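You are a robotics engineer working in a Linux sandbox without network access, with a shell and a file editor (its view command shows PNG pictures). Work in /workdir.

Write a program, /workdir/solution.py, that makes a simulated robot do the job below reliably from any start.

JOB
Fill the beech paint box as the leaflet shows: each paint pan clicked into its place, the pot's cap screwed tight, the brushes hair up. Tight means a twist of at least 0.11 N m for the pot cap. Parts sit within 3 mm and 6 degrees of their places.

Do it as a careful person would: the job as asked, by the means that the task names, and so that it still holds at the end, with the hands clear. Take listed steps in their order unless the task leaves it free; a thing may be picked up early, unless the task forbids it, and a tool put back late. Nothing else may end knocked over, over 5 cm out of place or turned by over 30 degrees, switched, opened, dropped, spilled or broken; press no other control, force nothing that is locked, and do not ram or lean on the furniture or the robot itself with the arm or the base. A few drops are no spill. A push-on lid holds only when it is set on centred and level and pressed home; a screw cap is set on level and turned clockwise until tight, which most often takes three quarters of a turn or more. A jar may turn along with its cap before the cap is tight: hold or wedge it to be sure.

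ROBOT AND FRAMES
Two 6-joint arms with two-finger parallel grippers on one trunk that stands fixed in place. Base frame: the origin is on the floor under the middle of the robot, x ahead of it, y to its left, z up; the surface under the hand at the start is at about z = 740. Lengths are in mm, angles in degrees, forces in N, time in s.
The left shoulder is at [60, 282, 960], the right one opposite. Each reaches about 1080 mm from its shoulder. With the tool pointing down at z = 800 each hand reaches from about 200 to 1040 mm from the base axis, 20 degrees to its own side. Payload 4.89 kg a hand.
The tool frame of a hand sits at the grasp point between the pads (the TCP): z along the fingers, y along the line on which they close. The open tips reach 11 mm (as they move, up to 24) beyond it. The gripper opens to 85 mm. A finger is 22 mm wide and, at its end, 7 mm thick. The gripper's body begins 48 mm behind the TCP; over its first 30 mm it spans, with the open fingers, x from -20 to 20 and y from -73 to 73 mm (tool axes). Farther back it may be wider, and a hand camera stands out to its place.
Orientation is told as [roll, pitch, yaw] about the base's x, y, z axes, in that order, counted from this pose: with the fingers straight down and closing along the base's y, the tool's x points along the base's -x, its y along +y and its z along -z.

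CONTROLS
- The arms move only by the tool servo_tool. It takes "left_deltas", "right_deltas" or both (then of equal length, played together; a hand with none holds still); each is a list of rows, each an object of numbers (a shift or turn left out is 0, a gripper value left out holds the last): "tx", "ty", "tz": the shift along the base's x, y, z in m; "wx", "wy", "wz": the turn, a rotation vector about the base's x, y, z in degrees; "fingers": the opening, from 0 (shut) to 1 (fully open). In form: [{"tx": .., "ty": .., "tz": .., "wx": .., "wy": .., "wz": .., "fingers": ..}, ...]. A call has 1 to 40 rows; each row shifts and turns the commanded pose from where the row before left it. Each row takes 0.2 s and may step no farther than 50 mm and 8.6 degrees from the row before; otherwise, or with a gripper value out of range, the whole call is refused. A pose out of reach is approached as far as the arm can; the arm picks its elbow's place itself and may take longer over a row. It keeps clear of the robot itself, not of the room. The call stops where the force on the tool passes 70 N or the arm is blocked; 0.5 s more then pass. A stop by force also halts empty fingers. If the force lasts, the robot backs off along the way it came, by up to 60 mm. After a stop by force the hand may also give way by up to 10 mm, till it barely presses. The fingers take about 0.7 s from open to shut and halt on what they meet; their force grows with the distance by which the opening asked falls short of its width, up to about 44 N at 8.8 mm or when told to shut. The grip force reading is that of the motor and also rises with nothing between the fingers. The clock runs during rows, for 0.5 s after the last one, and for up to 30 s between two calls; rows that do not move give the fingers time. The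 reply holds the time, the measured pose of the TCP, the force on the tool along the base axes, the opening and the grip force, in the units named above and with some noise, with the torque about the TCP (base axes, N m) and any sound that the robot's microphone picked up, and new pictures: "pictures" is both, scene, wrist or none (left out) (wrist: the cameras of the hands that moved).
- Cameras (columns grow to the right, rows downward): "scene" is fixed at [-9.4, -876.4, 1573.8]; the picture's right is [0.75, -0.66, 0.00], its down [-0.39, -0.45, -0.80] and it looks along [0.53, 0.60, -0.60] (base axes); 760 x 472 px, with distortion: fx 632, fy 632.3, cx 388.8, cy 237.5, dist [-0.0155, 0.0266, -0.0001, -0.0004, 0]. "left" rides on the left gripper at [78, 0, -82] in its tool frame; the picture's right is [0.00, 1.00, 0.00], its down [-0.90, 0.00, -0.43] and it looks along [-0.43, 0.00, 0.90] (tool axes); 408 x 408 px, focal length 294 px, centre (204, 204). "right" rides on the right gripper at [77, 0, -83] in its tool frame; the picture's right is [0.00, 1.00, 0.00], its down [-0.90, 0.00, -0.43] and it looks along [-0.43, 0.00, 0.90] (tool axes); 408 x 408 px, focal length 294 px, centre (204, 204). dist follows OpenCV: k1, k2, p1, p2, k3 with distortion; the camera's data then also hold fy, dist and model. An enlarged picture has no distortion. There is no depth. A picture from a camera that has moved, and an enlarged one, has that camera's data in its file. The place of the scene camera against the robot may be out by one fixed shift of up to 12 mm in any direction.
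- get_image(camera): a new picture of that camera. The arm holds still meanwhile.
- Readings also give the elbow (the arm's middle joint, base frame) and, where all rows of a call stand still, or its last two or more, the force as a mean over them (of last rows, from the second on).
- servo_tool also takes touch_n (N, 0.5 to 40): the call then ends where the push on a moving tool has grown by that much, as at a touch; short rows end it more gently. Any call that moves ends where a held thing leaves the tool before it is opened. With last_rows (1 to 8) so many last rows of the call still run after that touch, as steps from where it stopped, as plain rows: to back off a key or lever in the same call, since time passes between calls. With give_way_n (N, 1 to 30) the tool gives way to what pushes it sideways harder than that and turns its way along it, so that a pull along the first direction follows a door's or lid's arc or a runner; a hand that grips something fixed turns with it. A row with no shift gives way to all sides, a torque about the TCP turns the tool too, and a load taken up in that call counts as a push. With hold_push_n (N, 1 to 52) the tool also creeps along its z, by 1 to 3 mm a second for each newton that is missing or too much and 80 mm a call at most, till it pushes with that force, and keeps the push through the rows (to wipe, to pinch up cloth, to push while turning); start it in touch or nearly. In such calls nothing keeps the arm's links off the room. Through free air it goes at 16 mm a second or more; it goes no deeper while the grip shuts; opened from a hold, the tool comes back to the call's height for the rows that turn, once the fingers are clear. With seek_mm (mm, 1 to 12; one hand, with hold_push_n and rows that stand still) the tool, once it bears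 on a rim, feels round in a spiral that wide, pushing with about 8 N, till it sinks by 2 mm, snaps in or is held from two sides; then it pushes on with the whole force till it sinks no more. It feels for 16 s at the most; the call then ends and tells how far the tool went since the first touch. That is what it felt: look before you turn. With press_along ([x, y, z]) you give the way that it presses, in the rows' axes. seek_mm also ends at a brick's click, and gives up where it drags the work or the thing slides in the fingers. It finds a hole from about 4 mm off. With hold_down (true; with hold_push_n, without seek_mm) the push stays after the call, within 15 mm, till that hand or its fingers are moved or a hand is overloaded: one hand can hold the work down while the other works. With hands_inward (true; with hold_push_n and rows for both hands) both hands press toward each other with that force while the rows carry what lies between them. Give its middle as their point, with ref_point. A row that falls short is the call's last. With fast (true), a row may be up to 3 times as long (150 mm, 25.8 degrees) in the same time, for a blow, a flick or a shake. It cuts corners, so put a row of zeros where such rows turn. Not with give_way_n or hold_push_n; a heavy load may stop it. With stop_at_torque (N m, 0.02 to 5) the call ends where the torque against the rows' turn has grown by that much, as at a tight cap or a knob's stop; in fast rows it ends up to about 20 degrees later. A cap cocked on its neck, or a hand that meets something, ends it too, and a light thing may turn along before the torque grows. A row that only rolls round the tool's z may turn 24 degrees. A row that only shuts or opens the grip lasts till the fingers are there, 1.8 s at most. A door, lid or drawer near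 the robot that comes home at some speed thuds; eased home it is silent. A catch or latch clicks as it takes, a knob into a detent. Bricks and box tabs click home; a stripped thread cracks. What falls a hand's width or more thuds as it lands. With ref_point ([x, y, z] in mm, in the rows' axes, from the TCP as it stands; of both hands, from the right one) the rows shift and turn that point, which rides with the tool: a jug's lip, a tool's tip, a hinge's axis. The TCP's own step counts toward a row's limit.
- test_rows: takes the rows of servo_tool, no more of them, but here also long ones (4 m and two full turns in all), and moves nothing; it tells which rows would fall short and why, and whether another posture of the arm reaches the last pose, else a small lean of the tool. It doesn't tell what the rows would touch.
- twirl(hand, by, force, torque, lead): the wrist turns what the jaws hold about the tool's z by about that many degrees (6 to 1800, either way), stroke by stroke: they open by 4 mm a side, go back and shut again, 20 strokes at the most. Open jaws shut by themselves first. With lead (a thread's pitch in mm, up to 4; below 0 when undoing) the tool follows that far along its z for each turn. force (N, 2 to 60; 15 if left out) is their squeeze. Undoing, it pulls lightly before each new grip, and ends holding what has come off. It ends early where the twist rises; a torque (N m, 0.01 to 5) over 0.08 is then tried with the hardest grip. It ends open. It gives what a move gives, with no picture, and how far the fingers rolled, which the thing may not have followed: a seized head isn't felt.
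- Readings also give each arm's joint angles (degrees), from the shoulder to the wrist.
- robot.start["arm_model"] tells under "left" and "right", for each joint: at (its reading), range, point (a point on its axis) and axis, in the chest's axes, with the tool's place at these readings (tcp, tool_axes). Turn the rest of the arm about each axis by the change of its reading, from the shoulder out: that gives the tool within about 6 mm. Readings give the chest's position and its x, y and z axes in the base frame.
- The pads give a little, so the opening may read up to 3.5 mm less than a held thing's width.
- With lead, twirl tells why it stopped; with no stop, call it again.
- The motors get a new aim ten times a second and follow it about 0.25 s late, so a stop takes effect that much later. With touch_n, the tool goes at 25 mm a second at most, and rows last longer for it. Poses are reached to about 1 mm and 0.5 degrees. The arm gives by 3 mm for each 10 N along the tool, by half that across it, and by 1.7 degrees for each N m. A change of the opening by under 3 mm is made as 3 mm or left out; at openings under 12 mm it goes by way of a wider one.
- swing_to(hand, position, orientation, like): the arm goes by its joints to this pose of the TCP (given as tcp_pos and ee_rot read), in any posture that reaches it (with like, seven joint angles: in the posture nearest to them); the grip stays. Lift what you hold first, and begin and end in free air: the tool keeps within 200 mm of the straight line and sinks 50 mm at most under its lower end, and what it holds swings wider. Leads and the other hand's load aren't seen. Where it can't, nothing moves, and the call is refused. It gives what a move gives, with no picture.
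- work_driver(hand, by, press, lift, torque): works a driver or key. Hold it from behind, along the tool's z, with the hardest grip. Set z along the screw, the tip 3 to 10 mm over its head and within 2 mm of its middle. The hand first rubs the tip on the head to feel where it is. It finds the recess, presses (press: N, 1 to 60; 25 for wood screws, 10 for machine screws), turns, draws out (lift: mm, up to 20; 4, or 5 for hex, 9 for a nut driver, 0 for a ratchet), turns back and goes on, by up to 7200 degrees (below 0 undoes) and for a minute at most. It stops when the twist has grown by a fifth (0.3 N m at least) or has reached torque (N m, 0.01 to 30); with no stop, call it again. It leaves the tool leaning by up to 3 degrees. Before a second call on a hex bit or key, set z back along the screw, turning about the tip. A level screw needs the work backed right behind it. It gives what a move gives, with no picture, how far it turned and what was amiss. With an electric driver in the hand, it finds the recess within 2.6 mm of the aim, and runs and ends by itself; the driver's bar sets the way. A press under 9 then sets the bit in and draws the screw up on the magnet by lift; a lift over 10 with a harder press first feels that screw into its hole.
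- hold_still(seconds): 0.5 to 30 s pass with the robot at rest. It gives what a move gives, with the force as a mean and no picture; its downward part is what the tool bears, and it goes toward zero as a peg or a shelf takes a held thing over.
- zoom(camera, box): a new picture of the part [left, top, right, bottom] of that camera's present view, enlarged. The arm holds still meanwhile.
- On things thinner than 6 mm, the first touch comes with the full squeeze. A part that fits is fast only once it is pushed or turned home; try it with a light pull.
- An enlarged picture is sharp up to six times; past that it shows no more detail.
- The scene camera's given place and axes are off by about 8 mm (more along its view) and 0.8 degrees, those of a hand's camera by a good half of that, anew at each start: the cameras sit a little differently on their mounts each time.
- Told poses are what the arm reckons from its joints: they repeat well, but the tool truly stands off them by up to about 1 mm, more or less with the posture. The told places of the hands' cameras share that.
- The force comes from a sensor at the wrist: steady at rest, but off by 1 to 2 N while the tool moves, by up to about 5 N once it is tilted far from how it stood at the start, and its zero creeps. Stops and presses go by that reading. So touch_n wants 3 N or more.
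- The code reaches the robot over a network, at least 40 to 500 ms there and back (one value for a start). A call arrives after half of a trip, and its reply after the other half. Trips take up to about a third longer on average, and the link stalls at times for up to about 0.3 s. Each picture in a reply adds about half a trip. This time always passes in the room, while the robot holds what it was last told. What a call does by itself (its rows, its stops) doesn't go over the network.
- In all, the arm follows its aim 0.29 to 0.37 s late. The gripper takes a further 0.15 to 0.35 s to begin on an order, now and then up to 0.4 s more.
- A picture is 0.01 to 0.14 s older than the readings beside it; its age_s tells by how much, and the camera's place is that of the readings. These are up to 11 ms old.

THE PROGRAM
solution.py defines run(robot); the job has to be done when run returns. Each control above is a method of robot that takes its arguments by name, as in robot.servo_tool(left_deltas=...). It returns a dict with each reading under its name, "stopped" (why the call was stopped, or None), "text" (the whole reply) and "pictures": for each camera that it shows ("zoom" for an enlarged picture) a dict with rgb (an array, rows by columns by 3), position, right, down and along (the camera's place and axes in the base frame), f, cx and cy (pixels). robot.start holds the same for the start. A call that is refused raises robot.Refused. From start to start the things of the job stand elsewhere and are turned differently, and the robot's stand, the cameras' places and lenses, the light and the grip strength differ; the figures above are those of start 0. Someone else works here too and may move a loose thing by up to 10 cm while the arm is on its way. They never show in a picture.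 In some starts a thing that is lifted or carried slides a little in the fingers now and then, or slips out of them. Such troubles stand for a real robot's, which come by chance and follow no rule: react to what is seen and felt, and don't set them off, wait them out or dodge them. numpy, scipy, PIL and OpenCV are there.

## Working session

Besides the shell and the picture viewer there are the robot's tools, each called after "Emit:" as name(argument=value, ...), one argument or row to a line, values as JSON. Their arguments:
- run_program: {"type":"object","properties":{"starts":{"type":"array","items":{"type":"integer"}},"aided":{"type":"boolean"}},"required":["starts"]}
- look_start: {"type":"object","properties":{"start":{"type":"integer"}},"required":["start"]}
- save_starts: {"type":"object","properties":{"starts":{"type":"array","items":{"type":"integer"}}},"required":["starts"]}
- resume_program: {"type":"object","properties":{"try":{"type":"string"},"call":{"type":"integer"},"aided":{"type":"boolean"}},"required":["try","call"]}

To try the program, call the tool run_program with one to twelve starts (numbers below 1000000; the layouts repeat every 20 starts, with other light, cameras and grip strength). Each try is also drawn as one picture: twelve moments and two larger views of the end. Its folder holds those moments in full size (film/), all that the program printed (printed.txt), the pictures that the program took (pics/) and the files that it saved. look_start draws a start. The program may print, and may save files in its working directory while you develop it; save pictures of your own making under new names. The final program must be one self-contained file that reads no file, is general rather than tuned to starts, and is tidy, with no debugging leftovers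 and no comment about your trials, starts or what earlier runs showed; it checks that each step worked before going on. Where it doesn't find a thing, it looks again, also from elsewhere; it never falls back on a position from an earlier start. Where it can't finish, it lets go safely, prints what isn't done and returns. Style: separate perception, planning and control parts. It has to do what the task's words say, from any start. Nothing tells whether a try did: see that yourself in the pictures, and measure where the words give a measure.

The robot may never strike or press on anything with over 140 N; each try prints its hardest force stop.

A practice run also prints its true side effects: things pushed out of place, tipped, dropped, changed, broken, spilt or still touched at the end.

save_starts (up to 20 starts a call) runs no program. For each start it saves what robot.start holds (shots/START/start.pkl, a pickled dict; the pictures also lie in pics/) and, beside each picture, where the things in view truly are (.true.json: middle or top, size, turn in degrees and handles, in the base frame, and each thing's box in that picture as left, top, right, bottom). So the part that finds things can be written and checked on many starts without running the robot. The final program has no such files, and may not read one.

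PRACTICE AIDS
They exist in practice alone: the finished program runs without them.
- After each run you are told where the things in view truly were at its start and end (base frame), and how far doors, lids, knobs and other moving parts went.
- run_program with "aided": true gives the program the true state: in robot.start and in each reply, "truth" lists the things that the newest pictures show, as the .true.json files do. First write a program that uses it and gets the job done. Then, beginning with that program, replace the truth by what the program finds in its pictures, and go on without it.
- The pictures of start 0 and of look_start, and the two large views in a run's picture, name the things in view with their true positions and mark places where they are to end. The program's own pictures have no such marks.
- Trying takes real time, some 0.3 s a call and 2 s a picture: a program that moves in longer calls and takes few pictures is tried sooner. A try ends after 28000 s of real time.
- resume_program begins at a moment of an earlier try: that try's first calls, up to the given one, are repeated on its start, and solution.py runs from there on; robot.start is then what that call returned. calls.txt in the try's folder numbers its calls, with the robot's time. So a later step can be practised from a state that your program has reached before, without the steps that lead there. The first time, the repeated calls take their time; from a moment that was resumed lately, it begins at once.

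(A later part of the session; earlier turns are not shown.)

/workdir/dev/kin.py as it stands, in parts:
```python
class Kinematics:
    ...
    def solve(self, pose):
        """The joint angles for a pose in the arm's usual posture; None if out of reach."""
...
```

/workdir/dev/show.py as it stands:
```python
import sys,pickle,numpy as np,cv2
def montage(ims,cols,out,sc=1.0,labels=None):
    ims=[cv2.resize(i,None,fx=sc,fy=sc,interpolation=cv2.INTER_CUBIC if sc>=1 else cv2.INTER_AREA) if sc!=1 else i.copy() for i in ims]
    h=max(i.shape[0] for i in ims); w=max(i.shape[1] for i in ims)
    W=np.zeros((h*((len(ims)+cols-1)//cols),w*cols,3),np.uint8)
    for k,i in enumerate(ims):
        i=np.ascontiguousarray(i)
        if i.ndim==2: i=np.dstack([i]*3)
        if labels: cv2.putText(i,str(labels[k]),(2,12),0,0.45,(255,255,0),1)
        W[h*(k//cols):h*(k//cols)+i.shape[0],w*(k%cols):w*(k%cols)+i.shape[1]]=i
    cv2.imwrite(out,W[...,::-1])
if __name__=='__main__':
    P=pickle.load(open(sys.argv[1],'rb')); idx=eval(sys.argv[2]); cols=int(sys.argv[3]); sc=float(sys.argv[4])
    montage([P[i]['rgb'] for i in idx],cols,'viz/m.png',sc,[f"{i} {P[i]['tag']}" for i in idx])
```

View /workdir/viz/m1.png

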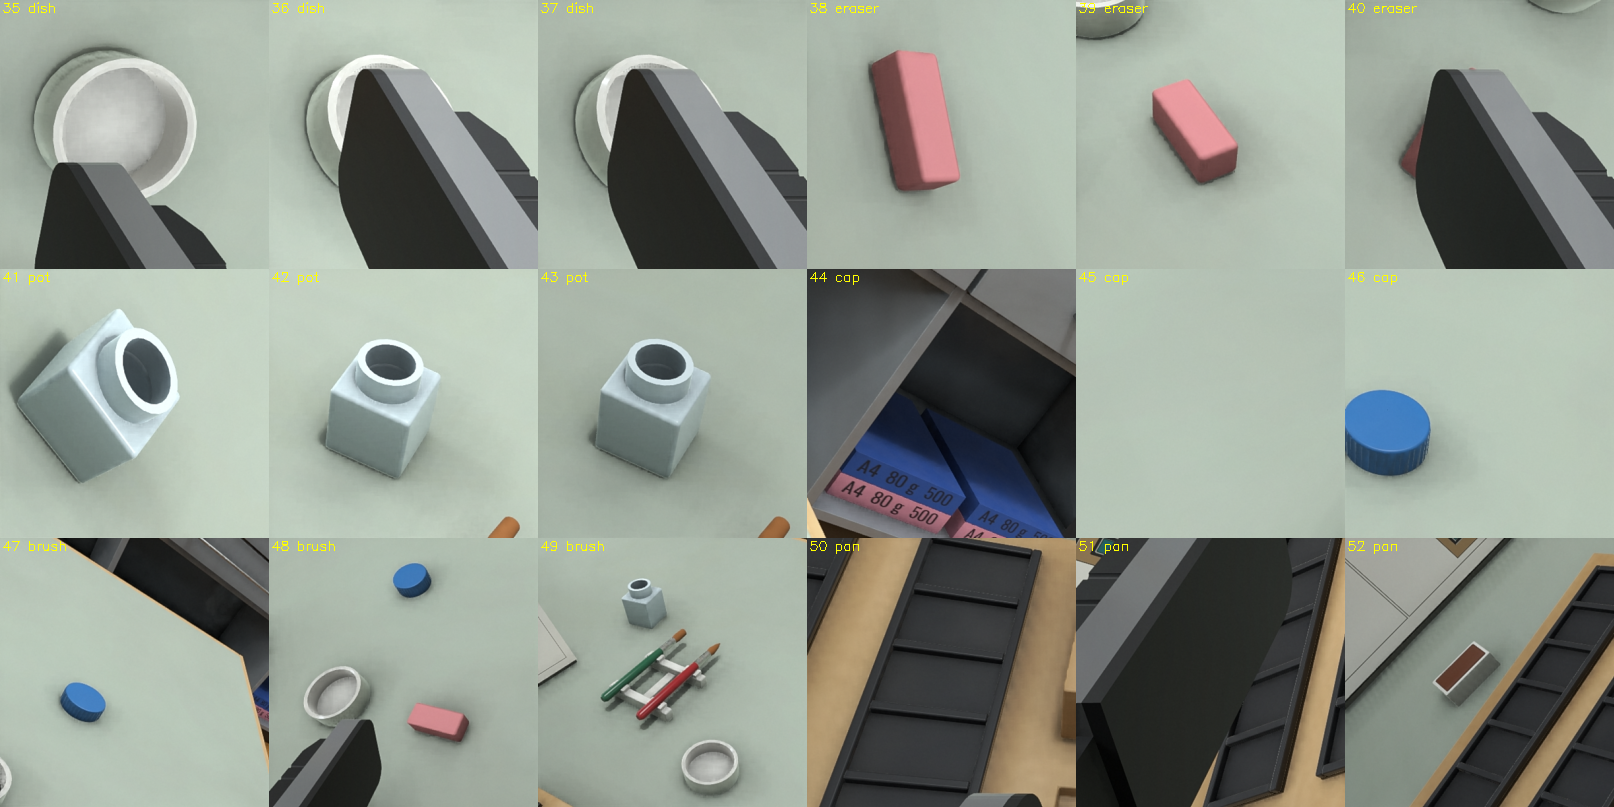

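View /workdir/viz/m.png

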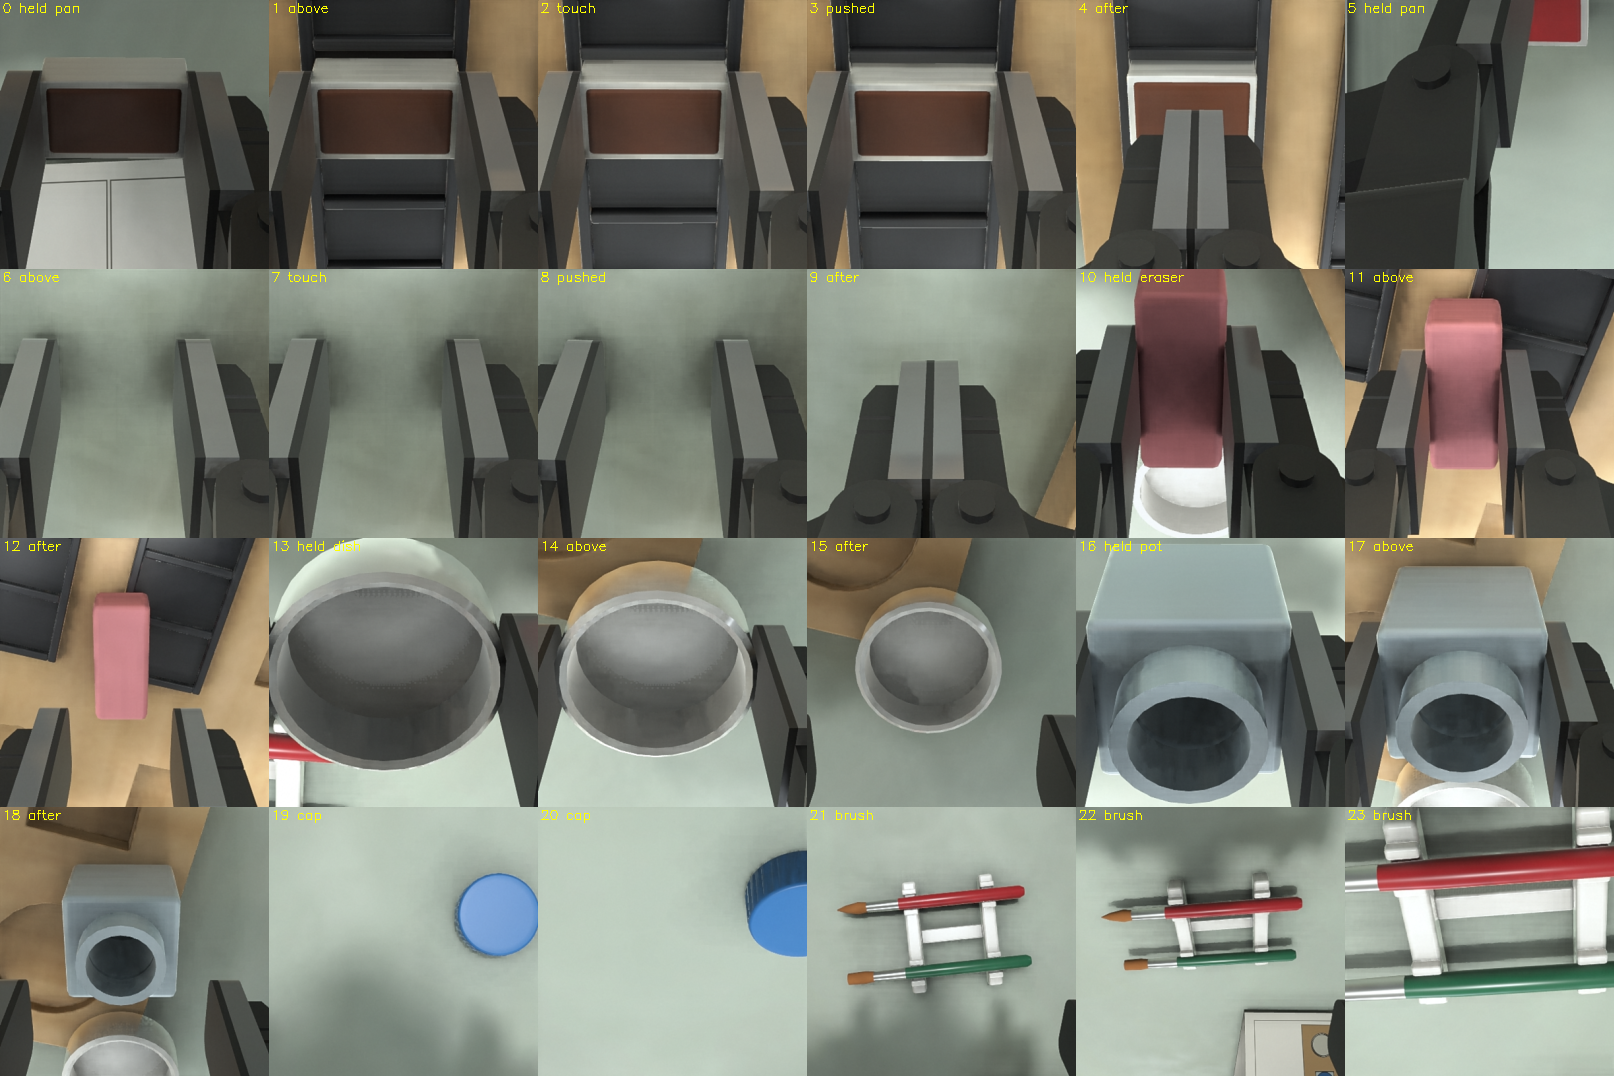

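```bash
cd /workdir; cat > dev/p0_geometry.py <<'EOF'
"""Fill the beech paint box as its leaflet shows.

The file has four parts: geometry (frames, solids, the known shapes of the things),
perception (pictures to poses), planning (poses to safe arm motions) and control
(the robot calls, and the job itself).  Lengths are in mm and angles in degrees.
"""
from dataclasses import dataclass, field
from functools import cached_property, lru_cache
from itertools import product

import cv2
import numpy as np
from numpy.lib.stride_tricks import sliding_window_view
from scipy.optimize import least_squares, linear_sum_assignment
from scipy.spatial import ConvexHull
from scipy.spatial.transform import Rotation

# ======================================================================================
# Geometry
# ======================================================================================

X, Y, Z = np.eye(3)
FINGERS_DOWN = np.diag([-1.0, 1.0, -1.0])


def rot(vector):
    """The rotation matrix of a rotation vector in degrees."""
    return cv2.Rodrigues(np.radians(np.asarray(vector, float)))[0]


def rotvec(matrix):
    """The rotation vector, in degrees, of a rotation matrix or a pose."""
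    return Rotation.from_matrix(matrix[:3, :3]).as_rotvec(degrees=True)


def frame(position=(0, 0, 0), rotation=np.eye(3)):
    pose = np.eye(4)
    pose[:3, :3], pose[:3, 3] = rotation, position
    return pose


def level(position, yaw=0.0):
    return frame(position, rot(Z * yaw))


def turned(vector):
    return frame(rotation=rot(vector))


def shifted(pose, by):
    """The pose moved along the base's axes."""
    return frame(by) @ pose


def inverse(pose):
    return frame(-pose[:3, :3].T @ pose[:3, 3], pose[:3, :3].T)


def apply(pose, points):
    return np.asarray(points, float) @ pose[:3, :3].T + pose[:3, 3]


def norm(vectors):
    return np.linalg.norm(vectors, axis=-1)


def unit(vectors):
    return vectors / (norm(vectors)[..., None] + 1e-12)


def yaw_of(pose):
    return np.degrees(np.arctan2(pose[1, 0], pose[0, 0]))


def angle_between(a, b):
    return np.degrees(np.arccos(np.clip(unit(a) @ unit(b), -1, 1)))


def apart(a, b):
    """The level distance between two poses."""
    return norm(a[:2, 3] - b[:2, 3])


def block(x, y, z):
    """The corners of a block with these spans."""
    return np.array(list(product(x, y, z)), float)


def rectangle(x, y, z):
    return block(x, y, [z])[[0, 2, 3, 1]]


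def circle(radius, z, centre=(0, 0), count=40):
    angles = np.linspace(0, 2 * np.pi, count, endpoint=False)
    return np.c_[radius * np.cos(angles), radius * np.sin(angles), 0 * angles] + [*centre, z]


def lathe(*profile, count=40):
    """The corners of a round solid, from (radius, z) pairs."""
    return np.vstack([circle(radius, z, count=count) for radius, z in profile])


class Solid:
    """A convex solid, with the edges that a camera can see on it.

    Its outline always counts as an edge; its sharp edges count if it has creases.
    Marks are closed lines on its top or bottom, like the rim of a pocket.
    """

    def __init__(self, corners, marks=(), creases=False, rounding=0.0, step=2.0):
        self.corners = np.asarray(corners, float)
        self.marks, self.creases, self.rounding, self.step = marks, creases, rounding, step
        self.planes = np.unique(ConvexHull(self.corners).equations.round(4), axis=0)
        self.centre = (self.corners.min(0) + self.corners.max(0)) / 2
        self.radius = norm(self.corners - self.centre).max()

    def distance(self, points):
        """How far the points lie outside at least; below zero they are inside."""
        return (points @ self.planes[:, :3].T + self.planes[:, 3]).max(-1)

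    def hides(self, eye, points, margin):
        """Which points the solid, grown by the margin, hides from the eye."""
        hidden = np.zeros(len(points), bool)
        rays = points - eye
        near = norm(np.cross(unit(rays), self.centre - eye)) < self.radius + 2 * abs(margin)
        rate = rays[near] @ self.planes[:, :3].T + 1e-9
        reach = (margin - self.planes[:, :3] @ eye - self.planes[:, 3]) / rate
        enters = np.where(rate < 0, reach, 0).max(1)
        leaves = np.where(rate > 0, reach, 1).min(1)
        hidden[near] = enters < np.minimum(leaves, 1)
        return hidden

    @cached_property
    def edges(self):
        """Rows of point, direction, the two faces' normals, length and whether it is sharp."""
        corners = self.corners
        if self.rounding:
            ball = unit(block(*[range(-2, 3)] * 3))
            inner = corners - self.rounding * np.sign(corners - self.centre)
            corners = (inner[:, None] + self.rounding * ball).reshape(-1, 3)
        hull, lines = ConvexHull(corners), []
        normals = hull.equations[:, :3]
        for face, neighbours in enumerate(hull.neighbors):
            for opposite, other in enumerate(neighbours):
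                cosine = normals[face] @ normals[other]
                if other > face and cosine < 0.9999:
                    a, b = corners[np.delete(hull.simplices[face], opposite)]
                    lines.append((a, b, normals[face], normals[other],
                                  self.creases and cosine < 0.5))
        for mark in self.marks:
            normal = Z * np.sign(mark[0, 2] - self.centre[2])
            lines += [(a, b, normal, normal, True) for a, b in zip(mark, np.roll(mark, 1, 0))]
        rows = []
        for a, b, first, second, sharp in lines:
            count = int(np.ceil(norm(b - a) / self.step))
            rows += [[*(a + (b - a) * (i + 0.5) / count), *unit(b - a), *first, *second,
                      norm(b - a) / count, sharp] for i in range(count)]
        return np.array(rows)


@dataclass(eq=False)
class Shape:
    """Solids in a frame whose origin lies under the middle of the upright thing."""
    kind: str
    solids: list
    period: float = 360     # it looks the same when turned by this about its z; 0 if round
    face: np.ndarray = None  # points that show its colour

    @cached_property
    def corners(self):
        return np.vstack([solid.corners for solid in self.solids])

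    @cached_property
    def centre(self):
        return (self.corners.min(0) + self.corners.max(0)) / 2

    @cached_property
    def size(self):
        return np.ptp(self.corners, axis=0)

    @cached_property
    def radius(self):
        return norm(self.corners - self.centre).max()
EOF
cat > dev/p1_shapes.py <<'EOF'


def both(half):
    return -half, half


def patch(x, y, z):
    return block(np.linspace(*x, 7), np.linspace(*y, 7), [z])


def brush_shape(kind, tip):
    handle = Solid(lathe((3.9, 0), (4.5, 3), (4.5, 88), count=24))
    ferrule = Solid(lathe((3.6, 88), (3.4, 111), count=16))
    hair = Solid(lathe((3.4, 111), *tip, count=12))
    face = lathe(*[(4.5, z) for z in range(10, 85, 8)], count=8)
    return Shape(kind, [handle, ferrule, hair], 0, face)


def leaflet_shape():
    slope = np.array([135.0, 0, 265.0])
    foot = block((0, 420), both(215), [0])
    return Shape("leaflet", [Solid(np.vstack([foot, block((0, 285), both(215), [0]) + slope]))])


BOARD_TOP = 20.0
BOX = Shape("paint box", [
    Solid(block(both(125), both(76.5), (0, BOARD_TOP)), creases=True, step=3, marks=[
        rectangle((-25.94, 17.74), (48.75, 68.32), BOARD_TOP),
        rectangle((64.23, 101.76), (15.81, 53.24), BOARD_TOP),
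        circle(24.88, BOARD_TOP, (83.02, -35.57))]),
    Solid(block((-114.0, 25.25), (-7.83, 28.89), (BOARD_TOP, 24))),
    Solid(block((-114.0, 25.25), (-62.87, -26.23), (BOARD_TOP, 24))),
    Solid(block((-120.93, -42.32), (46.71, 72.34), (BOARD_TOP, 46)), creases=True, marks=[
        circle(5.24, 46, (x, 59.64), 24) for x in (-103.16, -60.16)])])
PAN = Shape("pan", [Solid(block(both(9.5), both(15), (0, 10)), step=1.2, marks=[
    rectangle(both(7.5), both(13), 10)])], 180, patch(both(5), both(10), 10))
ERASER = Shape("eraser", [Solid(block(both(21), both(9), (0, 16)), rounding=2)],
               180, patch(both(17), both(6), 16))
DISH = Shape("dish", [Solid(lathe((24, 0), (24, 17), count=60), creases=True, marks=[
    circle(21.5, 17, count=60)])], 0, circle(22.7, 17))
POT = Shape("pot", [Solid(block(both(18), both(18), (0, 34)), rounding=1.5),
                    Solid(lathe((13, 34), (13, 44)), creases=True, marks=[circle(10, 44)])],
            90, circle(11.5, 44))
CAP = Shape("cap", [Solid(lathe((17.2, 0), (17.2, 14)), creases=True)],
            0, patch(both(9), both(9), 14))
RED_BRUSH = brush_shape("red brush", [(3.9, 117), (0.5, 131)])
GREEN_BRUSH = brush_shape("green brush", [(3.9, 128)])
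LEAFLET = leaflet_shape()


def tip_reach(gap):
    """How far the finger tips reach beyond the TCP."""
    return np.interp(gap, [0, 8, 17, 30, 38.4, 47.2, 59.2, 85],
                     [23.9, 24.2, 24.1, 23.6, 22.6, 21.5, 19.2, 10.8])


@lru_cache(None)
def hand_shape(gap):
    """The hand in its tool frame: the four solids of the finger tips, then the rest."""
    inner, tip = gap / 2, tip_reach(gap)
    finger = [(11, (inner, inner + 7.5), (tip - 37.5, tip)),
              (7, (inner, inner + 13.5), (tip - 40, tip - 6.5)),
              (14, (inner, inner + 32), (tip - 58, tip - 40)),
              (18, (min(inner, 10), max(inner + 33, 65)), (-92, tip - 50))]
    blocks = [block(both(x), side * np.array(y), z) for x, y, z in finger for side in (1, -1)]
    blocks += [block(both(20), both(42), (-95, -47)), lathe((40, -200), (40, -95), count=12),
               block((-54, -30), both(16), (-123, -79)), block((30, 101), both(16), (-123, -79))]
    return Shape("hand", [Solid(corners) for corners in blocks])
EOF
cat > dev/p2_perception.py <<'EOF'


# ======================================================================================
# Perception
# ======================================================================================

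def camera_pose(data):
    axes = np.array([data["right"], data["down"], data["along"]]).T
    return frame(data["position"], Rotation.from_matrix(axes).as_matrix())


@dataclass
class Eye:
    """A hand camera: its told place on the tool, and how it truly differs from that."""
    mount: np.ndarray
    error: np.ndarray = field(default_factory=frame)
    scale: float = 1.0
    doubt: float = 8.0


class Picture:
    def __init__(self, data, eye, gap):
        self.rgb = np.asarray(data["rgb"], np.float32)
        self.eye, self.gap, self.told = eye, gap, camera_pose(data)
        self.told_focus, self.centre = data["f"], np.array([data["cx"], data["cy"]]) - 0.5
        self.tool = self.told @ inverse(eye.mount)
        self.size = np.array(self.rgb.shape[1::-1])
        self.blurs = {}

    @property
    def pose(self):
        return self.told @ self.eye.error

    @property
    def focus(self):
        return self.told_focus * self.eye.scale

    @property
    def hand(self):
        return hand_shape(round(self.gap)), self.tool, self.eye.doubt

    def project(self, points):
        local = apply(inverse(self.pose), points)
        return local[..., :2] / np.maximum(local[..., 2:], 1) * self.focus + self.centre

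    def rays(self, pixels):
        across = (np.asarray(pixels, float) - self.centre) / self.focus
        return np.concatenate([across, np.ones_like(across[..., :1])], -1) @ self.pose[:3, :3].T

    def ground(self, pixels, height):
        """The points at this height that the pixels show."""
        rays, eye = self.rays(pixels), self.pose[:3, 3]
        return eye + rays * (height - eye[2]) / np.minimum(rays[..., 2:], -1e-3)

    def density(self, point):
        """Pixels for each mm at this point."""
        return self.focus / apply(inverse(self.pose), point)[..., 2]

    def contains(self, pixels, border=0):
        return ((pixels >= border) & (pixels <= self.size - 1 - border)).all(-1)

    def blurred(self, sigma):
        octave = round(2 * np.log2(max(sigma, 0.7)))
        if octave not in self.blurs:
            self.blurs[octave] = cv2.GaussianBlur(self.rgb, (0, 0), 2 ** (octave / 2))
        return self.blurs[octave]

    def covered(self, bodies):
        """The mask of the pixels that these (shape, pose, margin) may cover."""
        mask = np.zeros(self.rgb.shape[:2], np.uint8)
        for shape, pose, margin in bodies:
            for solid in shape.solids:
                grown = solid.corners + margin * np.sign(solid.corners - solid.centre)
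                points = apply(pose, grown)
                if apply(inverse(self.pose), points)[:, 2].max() > 40:
                    outline = cv2.convexHull(self.project(points).round().astype(np.int32))
                    cv2.fillConvexPoly(mask, outline, 1)
        return mask > 0


def sample(image, pixels):
    pixels = np.asarray(pixels, np.float32)
    return cv2.remap(image, pixels[..., 0], pixels[..., 1], cv2.INTER_LINEAR,
                     borderMode=cv2.BORDER_REPLICATE)


# ---- Fitting a known shape to the edges in pictures ------------------------------------

def hidden(picture, points, bodies):
    """Which points the bodies, each (shape, pose, margin), hide from the camera."""
    result = np.zeros(len(points), bool)
    for shape, pose, margin in bodies:
        back = inverse(pose)
        eye, local = apply(back, picture.pose[:3, 3]), apply(back, points)
        if norm(np.cross(unit(local - eye), shape.centre - eye)).min(initial=1e9) \
                < shape.radius + 2 * margin:
            for solid in shape.solids:
                result |= solid.hides(eye, local, margin)
    return result


def visible_edges(picture, shape, pose, bodies=()):
    """The shape's edge points in view: in its own frame, with their pixels, normals, lengths."""
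    eye, parts = apply(inverse(pose), picture.pose[:3, 3]), []
    for solid in shape.solids:
        edges = solid.edges
        rays = eye - edges[:, :3]
        first, second = ((rays * edges[:, k:k + 3]).sum(1) > 0 for k in (6, 9))
        edges = edges[(first != second) | (first & (edges[:, 13] > 0))]
        for other in shape.solids:
            if other is not solid:
                edges = edges[~other.hides(eye, edges[:, :3], -0.1)]
        parts.append(edges)
    edges = np.vstack(parts)
    edges = edges[picture.contains(picture.project(apply(pose, edges[:, :3])), 4)]
    edges = edges[~hidden(picture, apply(pose, edges[:, :3]), bodies)]
    points = apply(pose, edges[:, :3])
    pixels = picture.project(points)
    along = picture.project(points + 0.1 * edges[:, 3:6] @ pose[:3, :3].T) - pixels
    lengths = edges[:, 12] * norm(along) / (0.1 * picture.density(points))
    return edges[:, :3], pixels, unit(along)[:, ::-1] * [1, -1], lengths


@dataclass
class Matches:
    """Edge points of a shape, and the lines in a picture on which they were found."""
    picture: Picture
    points: np.ndarray
    pixels: np.ndarray
    normals: np.ndarray
    weights: np.ndarray
    length: float

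    def misses(self, pose):
        """How far, in mm, the points lie from their lines."""
        points = apply(pose, self.points)
        offsets = ((self.picture.project(points) - self.pixels) * self.normals).sum(1)
        return offsets / self.picture.density(points)

    def slopes(self, pose, pivot):
        """How the misses change with a shift and with a turn about the pivot."""
        camera, points = self.picture.pose, apply(pose, self.points)
        local = apply(inverse(camera), points)
        depth = -(local[:, :2] * self.normals).sum(1) / local[:, 2]
        shift = np.c_[self.normals, depth] @ camera[:3, :3].T
        return np.c_[shift, np.radians(np.cross(points - pivot, shift))]


def match_edges(picture, shape, pose, radius, bodies):
    """Looks across each edge, up to the radius, for the clearest step in colour."""
    points, pixels, normals, lengths = visible_edges(picture, shape, pose, bodies)
    if len(points) == 0:
        return Matches(picture, points, pixels, normals, lengths, 0.0)
    reach = max(2.5, radius * np.median(picture.density(apply(pose, points))))
    count = int(np.clip(reach / 0.6, 5, 12))
    spacing = reach / count
    offsets = np.arange(-count - 1, count + 2) * spacing
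    line = pixels[:, None] + normals[:, None] * offsets[:, None]
    beside = (normals[:, ::-1] * [1, -1])[:, None] * max(1.2, spacing)
    image = picture.blurred(0.8 * spacing)
    profile = sum(sample(image, line + k * beside) for k in (-1, 0, 1)) / 3
    steps = norm(profile[:, 2:] - profile[:, :-2])
    peaks = (steps[:, 1:-1] >= steps[:, :-2]) & (steps[:, 1:-1] > steps[:, 2:])
    nearness = np.exp(-(offsets[2:-2] / reach) ** 2)
    best = (np.sqrt(steps[:, 1:-1]) * peaks * nearness).argmax(1)
    rows = np.arange(len(points))
    before, peak, after = (steps[rows, best + k] for k in range(3))
    found = offsets[best + 2] + spacing * np.clip(
        0.5 * (after - before) / np.maximum(2 * peak - before - after, 1e-6), -1, 1)
    contrast = peak / (profile[rows, best + 2].mean(1) + 25)
    weights = lengths * peaks[rows, best] * np.clip((contrast - 0.02) / 0.05, 0, 1)
    return Matches(picture, points, pixels + normals * found[:, None], normals, weights,
                   lengths.sum())


@dataclass
class Fit:
    pose: np.ndarray
    support: float      # the share of the edges in view that the pictures bear out
    length: float       # of the edges in view
    matches: list


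def fit(pictures, shape, pose, radii, spread, bodies=(), prior=None, axes=np.eye(3)):
    """Fits a pose to the pictures' edges.

    The spread tells how far it may lie from the prior: three shifts and three turns,
    along the given axes.
    """
    prior = pose if prior is None else prior
    stiffness = np.kron(np.eye(2), axes.T) / np.array(spread)[:, None]
    matches = []
    for radius in radii:
        matches = [match_edges(picture, shape, pose, radius, [picture.hand, *bodies])
                   for picture in pictures]
        weights = np.concatenate([each.weights for each in matches])
        for tolerance in (0.6 * radius, 0.3 * radius, 0.2 * radius):
            pivot = apply(pose, shape.centre)
            misses = np.concatenate([each.misses(pose) for each in matches])
            slopes = np.vstack([each.slopes(pose, pivot) for each in matches])
            trust = weights / (1 + (misses / tolerance) ** 2) ** 2 / (0.7 * radius) ** 2
            drift = np.r_[pivot - apply(prior, shape.centre), rotvec(pose @ inverse(prior))]
            step = -np.linalg.solve(
                slopes.T @ (slopes * trust[:, None]) + stiffness.T @ stiffness,
                slopes.T @ (misses * trust) + stiffness.T @ stiffness @ drift)
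            pose = frame(pivot + step[:3], rot(step[3:])) @ shifted(pose, -pivot)
    length = sum(each.length for each in matches)
    close = [each.weights @ (abs(each.misses(pose)) < 0.6 * radii[-1]) for each in matches]
    return Fit(pose, sum(close) / (length + 10), length, matches)


def search(picture, shape, poses, reach, cell, bodies=()):
    """The pose whose edges fit best when shifted across the view by up to the reach."""
    density = picture.density(apply(poses[0], shape.centre))
    scale = min(1.0, 1 / (cell * density))
    small = cv2.resize(picture.blurred(0.6 / scale), None, fx=scale, fy=scale)
    image = np.log(small + 20)
    dx, dy = (cv2.Sobel(image, cv2.CV_32F, k, 1 - k, scale=0.25) for k in (1, 0))
    across = np.array([norm(dx * np.cos(a) + dy * np.sin(a)) for a in np.arange(12) * np.pi / 12])
    strength = np.maximum(across - 1.5 * np.roll(across, 6, 0), 0)
    span = int(np.ceil(reach * density * scale))
    strength = np.pad(strength / (strength + 0.12), [(0, 0)] + [(span + 1, span + 1)] * 2)
    windows = sliding_window_view(strength, (2 * span + 1, 2 * span + 1), (1, 2))
    best = (-1.0, poses[0])
    for pose in poses:
        _, pixels, normals, lengths = visible_edges(picture, shape, pose, bodies)
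        columns, rows = ((pixels + 0.5) * scale + 0.5).round().astype(int).T
        bins = np.round(np.arctan2(normals[:, 1], normals[:, 0]) * 12 / np.pi).astype(int) % 12
        scores = np.tensordot(lengths, windows[bins, rows, columns], 1) / (lengths.sum() + 10)
        if scores.max() > best[0]:
            shift = (np.array(np.unravel_index(scores.argmax(), scores.shape))[::-1] - span)
            depth = picture.density(apply(pose, shape.centre))
            best = scores.max(), shifted(pose, picture.pose[:3, :2] @ shift / scale / depth)
    return best


def calibrate(eye, fits, box):
    """Finds the camera's true mounting and focus from views of the box; returns the box."""
    matches = [each for result in fits for each in result.matches]
    agreed = [np.sqrt(each.weights) * (abs(each.misses(result.pose)) < 0.3)
              for result in fits for each in result.matches]

    def adopt(values):
        eye.error, eye.scale = frame(values[:3], rot(values[3:6])), 1 + values[6] / 100
        return box @ frame(values[7:10], rot(values[10:]))

    def misses(values):
        pose = adopt(values)
        spread = [5, 5, 5, 1, 1, 1, 0.7, 30, 30, 1.5, 0.15, 0.15, 10]
        return np.concatenate([each.misses(pose) * weights / 3
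                               for each, weights in zip(matches, agreed)] + [values / spread])

    eye.doubt = 1.5
    return adopt(least_squares(misses, np.zeros(13)).x)
EOF
cat > dev/lib.py <<'EOF'
import sys,glob,pickle,time,json,re
sys.path.insert(0,'/workdir/dev')
for _f in sorted(glob.glob('/workdir/dev/p[0-9]_*.py')): exec(compile(open(_f).read(),_f,'exec'))
from show import montage
np.set_printoptions(precision=2,suppress=True,linewidth=170)
def overlay(pic,items,sc=1.0,bodies=(),matches=()):
    im=cv2.resize(pic.rgb.astype(np.uint8),None,fx=sc,fy=sc,interpolation=cv2.INTER_CUBIC)
    for shape,pose in items:
        _,px,n,l=visible_edges(pic,shape,pose,[pic.hand,*bodies])
        for u in ((px+.5)*sc-.5).round().astype(int): cv2.circle(im,tuple(map(int,u)),1,(255,0,0),-1) if sc>1.3 else cv2.line(im,tuple(map(int,u)),tuple(map(int,u)),(255,0,0))
    for m in matches:
        if m.picture is pic:
            for u,w in zip(((m.pixels+.5)*sc-.5).round().astype(int),m.weights):
                if w>0: cv2.line(im,tuple(map(int,u)),tuple(map(int,u)),(0,255,0))
    return im
def told_mount(start,side):
    T=frame(start[side+'_tcp_pos'],Rotation.from_euler('xyz',start[side+'_ee_rot'],degrees=True).as_matrix()@FINGERS_DOWN)
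    return inverse(T)@camera_pose(start['pictures'][side])
def load_start(s): return pickle.load(open(f'/workdir/shots/{s%20}/start.pkl','rb'))
def truths(s):
    out={}
    for f in glob.glob(f'/workdir/shots/{s%20}/pics/*.true.json'):
        d=json.load(open(f)); d=d if isinstance(d,list) else d.get('things',d)
        for t in d: out[t['name']]=t
    return out
def P6(T): return np.r_[T[:3,3],rotvec(T)]
EOF
cat > dev/t7.py <<'EOF'
exec(open('dev/lib.py').read())
print(list(truths(0).items())[:1])
for s in range(20):
    st=load_start(s); print(s,P6(told_mount(st,'right')),P6(told_mount(st,'left')),st['pictures']['right']['f'],st['pictures']['left']['f'])
P=pickle.load(open('runs/003_start0/pics.pkl','rb'))
eye=Eye(told_mount(load_start(0),'right'))
box=level([682,7,740],101)
fits=[]
for v in range(5):
    pics=[Picture(p,eye,p['gap']) for p in P[v*7:v*7+7]]
    t=time.time()
    r=fit(pics[:1],BOX,box,[12,8,5,3,2],[15,15,5,1,1,4])
    r=fit(pics[:3],BOX,r.pose,[1.5,0.8,0.5],[15,15,5,1,1,4])
    print(P6(r.pose),round(r.support,2),round(r.length),time.time()-t); fits.append(r)
t=time.time(); box=calibrate(eye,fits,box); print(P6(box),P6(eye.error),eye.scale,time.time()-t)
for r in fits:
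    q=fit([m.picture for m in r.matches],BOX,box,[1.5,.8,.5],[5,5,2,.5,.5,4]); print(P6(q.pose),q.support)
montage([overlay(m.picture,[(BOX,r.pose)]) for r in fits[:4] for m in r.matches],4,'viz/m.png')
pickle.dump((eye.error,eye.scale),open('dev/eye0.pkl','wb'))
EOF
python3 dev/t7.py
```

```text
[('beech paint box', {'name': 'beech paint box', 'centre': [682.0, 7.0, 763.0], 'size': [250.0, 153.0, 46.0], 'yaw': 101.0, 'tilt': 0, 'foot_top_z': [740.0, 786.0], 'box': [0, 163, 107, 284]})]
0 [ 76.4   -0.41 -82.9  -20.02 -19.95  88.4 ] [ 78.1   -0.2  -83.5  -20.06 -19.97  88.39] 294.3 294.3
1 [ 76.56  -0.07 -82.73 -20.   -19.89  88.4 ] [ 76.6   -0.6  -83.9  -20.02 -19.9   88.36] 294.3 294.3
2 [ 77.2    0.6  -82.8  -20.03 -20.04  88.4 ] [ 77.2    0.6  -84.   -19.99 -20.02  88.43] 294.3 294.3
3 [ 76.8   -0.5  -82.8  -19.98 -20.03  88.31] [ 76.6   -0.92 -84.3  -19.96 -20.    88.38] 294.3 294.3
4 [ 76.7   -0.2  -82.8  -20.03 -20.1   88.42] [ 76.55  -0.25 -84.23 -20.02 -20.02  88.43] 294.3 294.3
5 [ 77.1   -0.5  -82.9  -20.   -19.92  88.38] [ 76.9   -0.4  -84.1  -19.95 -19.93  88.42] 294.3 294.3
6 [ 76.46  -0.2  -82.63 -20.04 -20.03  88.26] [ 76.9   -0.5  -83.9  -20.07 -20.1   88.26] 294.3 294.3
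7 [ 77.9   -0.1  -82.5  -20.04 -20.    88.42] [ 77.5    0.3  -84.3  -20.04 -19.99  88.47] 294.3 294.3
8 [ 77.3   -0.04 -82.5  -20.   -20.05  88.59] [ 77.3   -0.3  -83.9  -19.95 -20.08  88.56] 294.3 294.3
9 [ 77.2    0.2  -82.5  -19.99 -20.09  88.4 ] [ 77.4    0.2  -84.2  -20.01 -20.05  88.35] 294.3 294.3
10 [ 76.6  -0.3 -83.1 -19.9 -19.9  88.4] [ 76.5   -0.1  -84.1  -19.93 -19.91  88.45] 294.3 294.3
11 [ 76.5    0.17 -82.8  -20.05 -19.93  88.45] [ 76.3   -0.1  -84.1  -20.02 -19.92  88.4 ] 294.3 294.3
12 [ 76.24   0.13 -82.77 -20.01 -19.99  88.34] [ 75.9    0.03 -84.3  -20.03 -19.93  88.33] 294.3 294.3
13 [ 77.26   0.   -82.73 -19.87 -19.93  88.46] [ 77.4    0.2  -84.5  -19.89 -19.97  88.47] 294.3 294.3
14 [ 76.7    0.8  -82.8  -20.05 -19.9   88.4 ] [ 76.5    0.4  -84.1  -20.07 -19.92  88.41] 294.3 294.3
15 [ 76.6   -0.2  -82.8  -20.05 -20.06  88.4 ] [ 76.45  -0.3  -84.13 -19.99 -19.98  88.43] 294.3 294.3
16 [ 76.9    0.5  -82.7  -19.91 -19.97  88.39] [ 76.8    0.7  -83.9  -19.94 -20.01  88.35] 294.3 294.3
17 [ 76.6   -0.2  -82.7  -19.97 -20.08  88.46] [ 76.6   -0.5  -84.   -20.04 -20.09  88.44] 294.3 294.3
18 [ 76.5   -0.3  -82.8  -19.96 -20.01  88.34] [ 76.4   -0.4  -84.3  -19.94 -20.    88.32] 294.3 294.3
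19 [ 76.3   -0.2  -83.1  -20.02 -19.97  88.34] [ 76.2   -0.1  -84.3  -20.05 -19.94  88.33] 294.3 294.3
[682.   7. 740.   0.   0. 101.] 0.0 0 0.09578728675842285
[682.   7. 740.   0.   0. 101.] 0.0 0 0.04333829879760742
[682.   7. 740.   0.   0. 101.] 0.0 0 0.044466495513916016
[682.   7. 740.   0.   0. 101.] 0.0 0 0.04107522964477539
[682.   7. 740.   0.   0. 101.] 0.0 0 0.04289364814758301
[682.   7. 740.   0.   0. 101.] [0. 0. 0. 0. 0. 0.] 1.0 0.007266998291015625
[682.   7. 740.   0.   0. 101.] 0.0
[682.   7. 740.   0.   0. 101.] 0.0
[682.   7. 740.   0.   0. 101.] 0.0
[682.   7. 740.   0.   0. 101.] 0.0
[682.   7. 740.   0.   0. 101.] 0.0
```

```bash
cd /workdir; python3 - <<'EOF'
import re
s=open('dev/p1_shapes.py').read()
i=s.index('@lru_cache(None)')
s=s[:i]+'''@lru_cache(None)
def hand_shape(gap):
    """What a hand's camera sees of it, in the tool frame; the finger tips come first."""
    inner, tip = gap / 2, tip_reach(gap)
    finger = [(11, (inner, inner + 7.5), (tip - 37.5, tip)),
              (7, (inner, inner + 13.5), (tip - 40, tip - 6.5)),
              (14, (inner, inner + 32), (tip - 58, tip - 40)),
              (18, (min(inner, 10), max(inner + 33, 65)), (-92, tip - 50))]
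    blocks = [block(both(x), side * np.array(y), z) for x, y, z in finger for side in (1, -1)]
    palm = block(both(20), both(42), (-95, -47))
    return Shape("hand", [Solid(corners) for corners in blocks + [palm]])


WRIST = [lathe((42, -200), (42, -95), count=12), block((-54, -30), both(16), (-123, -79)),
         block((30, 101), both(16), (-123, -79))]
'''
open('dev/p1_shapes.py','w').write(s)
EOF
sed -i '/^for s in range(20):/,+1d; /^print(list/d' dev/t7.py; python3 dev/t7.py
```

```text
[682.09   1.64 744.42  -0.81   0.08 100.69] 0.85 3134 0.10723400115966797
[689.38   6.61 743.8    0.09  -1.04 100.48] 0.88 3435 0.06511163711547852
[682.93  15.57 743.38   1.34  -0.31 100.49] 0.93 3233 0.06405282020568848
[688.37   8.16 744.86   0.32  -1.43 100.74] 0.92 3472 0.06925129890441895
[681.89  15.33 743.91   1.4   -0.48 100.78] 0.88 3588 0.06861281394958496
[682.46   8.45 739.53   0.22  -0.12 101.09] [ 0.98  4.03  4.37  0.44  1.03 -0.32] 1.001153752682757 0.11478471755981445
[682.55   8.43 739.74   0.43  -0.29 101.02] 0.8616352624793601
[682.39   8.19 739.76   0.42   0.03 101.06] 0.8722904706230499
[682.44   8.6  739.48   0.2   -0.2  101.08] 0.9157400401258089
[682.44   8.61 739.45   0.32  -0.16 101.16] 0.9255973342365047
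[682.5    8.36 739.46   0.16  -0.27 101.12] 0.8796886716640862
```

View /workdir/viz/m.png

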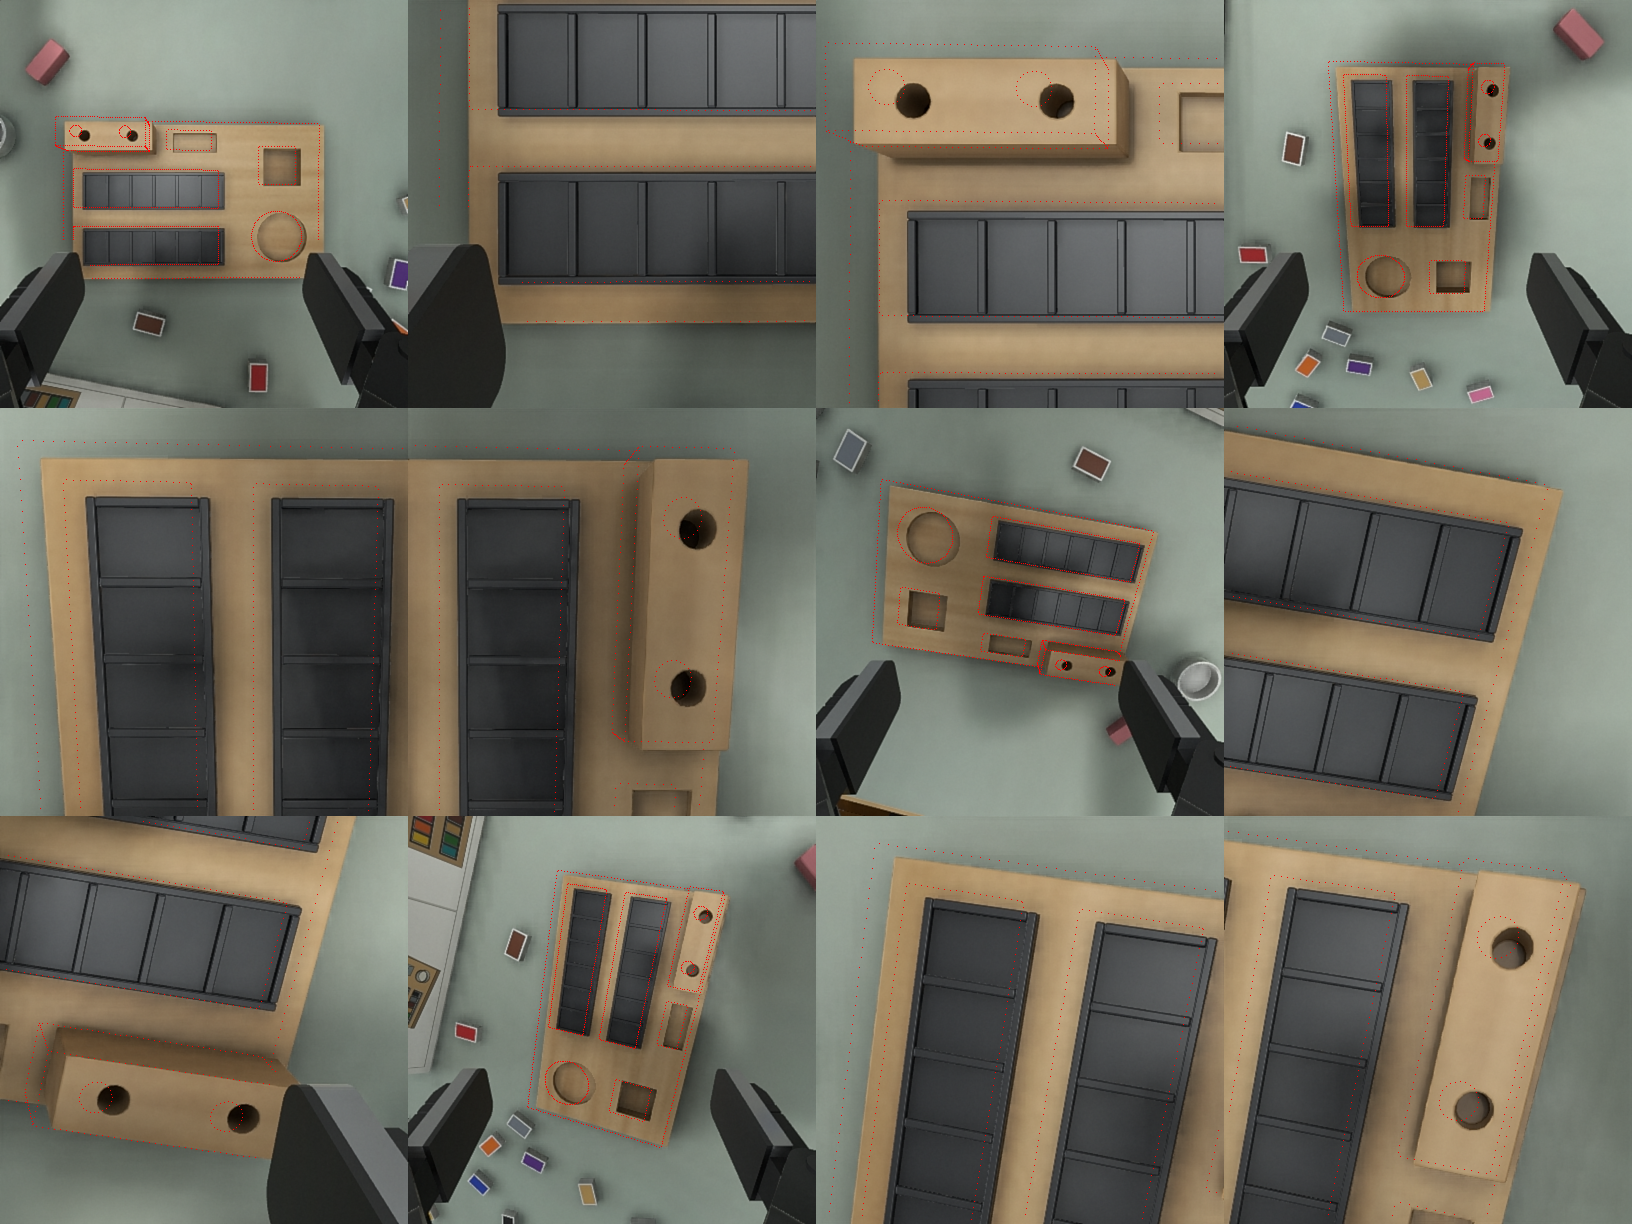

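```bash
cd /workdir; cat > dev/p3_scene.py <<'EOF'


# ---- Finding the things on the table -----------------------------------------------------

def tints(rgb):
    """Greenness, warmth and brightness; shadows change only the last."""
    red, green, blue = np.moveaxis(np.log(rgb + 6), -1, 0)
    return np.stack([green - (red + blue) / 2, red - blue, (red + green + blue) / 3], -1)


def against_table(picture):
    """The picture's tints, counted from those of the pale green table."""
    tint = tints(picture.blurred(1.2))
    table = np.array([0.07, 0.0, np.median(tint[..., 2])])
    for greenness, warmth in ((0.04, 0.35), (0.025, 0.2)):
        alike = (abs(tint[..., :2] - table[:2]) < [greenness, warmth]).all(-1)
        alike &= tint[..., 2] > np.log(55)
        if alike.mean() > 0.03:
            table = np.median(tint[alike], axis=0)
    return tint - table


def bare_table(tint):
    return (abs(tint[..., 0]) < 0.03) & (abs(tint[..., 1]) < 0.2) & (tint[..., 2] > -1.2)


def bare_wood(tint):
    return (abs(tint[..., 0]) < 0.07) & (tint[..., 1] > 0.38) & (tint[..., 1] < 1.3)


def match_from_above(pictures, probes, yaws, table, cell=4.0):
    """The level pose at which most probes hit.

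    A probe is a test on a picture's tints, points of one height that should pass it,
    and its weight.
    """
    xs, ys = np.arange(200, 1150, cell), np.arange(-750, 750, cell)
    views = [(picture, against_table(picture), ~picture.covered([picture.hand]))
             for picture in pictures]
    maps, pad = [], int(300 / cell)
    for test, points, _ in probes:
        grid = np.stack(np.broadcast_arrays(xs[:, None], ys, table + points[0, 2]), -1)
        votes, seen = 0, 1e-3
        for picture, tint, clear in views:
            pixels = picture.project(grid)
            valid = picture.contains(pixels) * sample(np.float32(clear), pixels)
            votes = votes + valid * (2 * sample(np.float32(test(tint)), pixels) - 1)
            seen = seen + valid
        maps.append(np.pad(np.float32(votes / seen), pad))
    best = (-np.inf, None)
    for yaw in yaws:
        score = np.zeros((len(xs), len(ys)), np.float32)
        for votes, (_, points, weight) in zip(maps, probes):
            offsets = (points @ rot(Z * yaw).T / cell).round().astype(int) + pad
            score += sum(votes[i:i + len(xs), j:j + len(ys)] for i, j, _ in offsets) \
                * np.float32(weight / len(points))
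        score = cv2.GaussianBlur(score, (0, 0), 1)
        if score.max() > best[0]:
            i, j = np.unravel_index(score.argmax(), score.shape)
            best = score.max(), level([xs[i], ys[j], table], yaw)
    return best


def find_box(pictures, table):
    along, across = np.linspace(-120, 120, 13), np.linspace(-71, 71, 7)
    rim = np.vstack([block(along, both(71), [BOARD_TOP]), block(both(120), across, [BOARD_TOP]),
                     block((45, 115), across, [BOARD_TOP])])
    around = np.vstack([block(along, both(90), [10]), block(both(138), across, [10])])
    trays = block(np.linspace(-108, 19, 7), (-57, -32, -2, 23), [24])
    probes = [(bare_wood, rim, 0.5), (bare_table, around, 0.25),
              (lambda tint: ~bare_wood(tint) & ~bare_table(tint), trays, 0.25)]
    score, pose = match_from_above(pictures, probes, np.arange(0, 360, 5), table)
    return pose if score > 0.45 else None


def find_leaflet(pictures, table):
    width, probes = np.linspace(-195, 195, 14), []
    probes.append((bare_table, block((-6, -14), width, [0]), 0.25))
    probes.append((bare_table, block([4], width, [6]), -0.25))
    for rise in (20, 60, 100):
        probes.append((bare_table, block([rise * 0.51], (-204, -190, 190, 204), [rise]), -0.08))
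        probes.append((bare_table, block([rise * 0.51], (-230, -216, 216, 230), [rise]), 0.08))
    score, pose = match_from_above(pictures, probes, np.arange(-40, 41, 1.5), table)
    return pose if score > 0.5 else None


def strange_spots(picture, table, box, bodies):
    """The middles and sizes of the patches that neither the table, the box nor the bodies explain."""
    tint = against_table(picture)
    plain = bare_table(tint)
    on_box = picture.covered([(BOX, box, 4)])
    wood = bare_wood(tint) & on_box
    if wood.any():
        tray = (tint[..., 2] < np.median(tint[wood, 2]) - 0.25) & (abs(tint[..., 1]) < 0.45)
        plain |= wood | (on_box & tray)
    strange = np.uint8(~plain & ~picture.covered([picture.hand, *bodies]))
    strange = cv2.morphologyEx(strange, cv2.MORPH_OPEN, np.ones((3, 3)))
    strange = cv2.morphologyEx(strange, cv2.MORPH_CLOSE, np.ones((3, 3)))
    cut_off = cv2.dilate(np.uint8(picture.covered([picture.hand])), np.ones((5, 5)),
                         borderValue=1) > 0
    count, labels = cv2.connectedComponents(strange)
    spots = []
    for label in range(1, count):
        patch_ = labels == label
        points = picture.ground(np.argwhere(patch_)[:, ::-1], table + 10)
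        middle, size = cv2.minEnclosingCircle(np.float32(points[:, :2]))
        if 9 < size < 100 and not (patch_ & cut_off).any():
            spots.append((np.array([*middle, table + 10]), 2 * size))
    return spots
EOF
cat > dev/t8.py <<'EOF'
exec(open('dev/lib.py').read())
ims=[]
for s in eval(sys.argv[1]):
    P=pickle.load(open(f'runs/007_start{s}/pics.pkl','rb')); st=load_start(s); tr=truths(s)
    eyes={k:Eye(told_mount(st,k)) for k in('left','right')}
    W=[Picture(p,eyes[p['side']],p['gap']) for p in P if p['tag']=='wide']
    t=time.time(); box=find_box(W,740); t1=time.time(); lf=find_leaflet(W,740); t2=time.time()
    b=tr['beech paint box']
    print(s,P6(box)[[0,1,5]],b['centre'],b['yaw'],None if lf is None else P6(lf)[[0,1,5]],round(t1-t,1),round(t2-t1,1))
    for i in eval(sys.argv[2]):
        p=W[i]; im=overlay(p,[(BOX,box),(LEAFLET,lf)])
        for m,size in strange_spots(p,740,box,[(LEAFLET,lf,12)]):
            cv2.circle(im,tuple(map(int,p.project(m))),int(size/2*p.density(m))+2,(0,0,255),1)
        ims.append(im)
montage(ims,5,'viz/m.png',0.8)
EOF
python3 dev/t8.py "range(10)" "(5,6)"
```

```text
0 [680.   6. 100.] [682.0, 7.0, 763.0] 101.0 [892.  -30.    0.5] 0.5 0.6
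1 [676. -66. -90.] [682.0, -60.0, 763.0] -89.0 [ 824.  -186.     0.5] 0.5 0.6
2 [ 584.   58. -165.] [583.0, 57.0, 763.0] -162.0 [756. -30.   2.] 0.5 0.6
3 [588.  30. -90.] [587.0, 30.0, 763.0] -90.0 [732.  30.  -4.] 0.5 0.6
4 [456.  18. -15.] [458.0, 16.0, 763.0] -16.0 [752. -14.  -1.] 0.5 0.6
5 [512. -22. -65.] [517.0, -25.0, 763.0] -64.0 [752. -34.  -1.] 0.5 0.5
6 [432.  58. 180.] [429.0, 57.0, 763.0] 179.0 [748.  138.    0.5] 0.5 0.6
7 [460.  74.  -5.] [464.0, 70.0, 763.0] -5.0 [748. 114.   2.] 0.5 0.6
8 [484. -82. -95.] [487.0, -84.0, 763.0] -91.0 [ 748. -174.   -1.] 0.5 0.6
9 [664. 110. -15.] [668.0, 106.0, 763.0] -18.0 [848.   94.    0.5] 0.5 0.5
```

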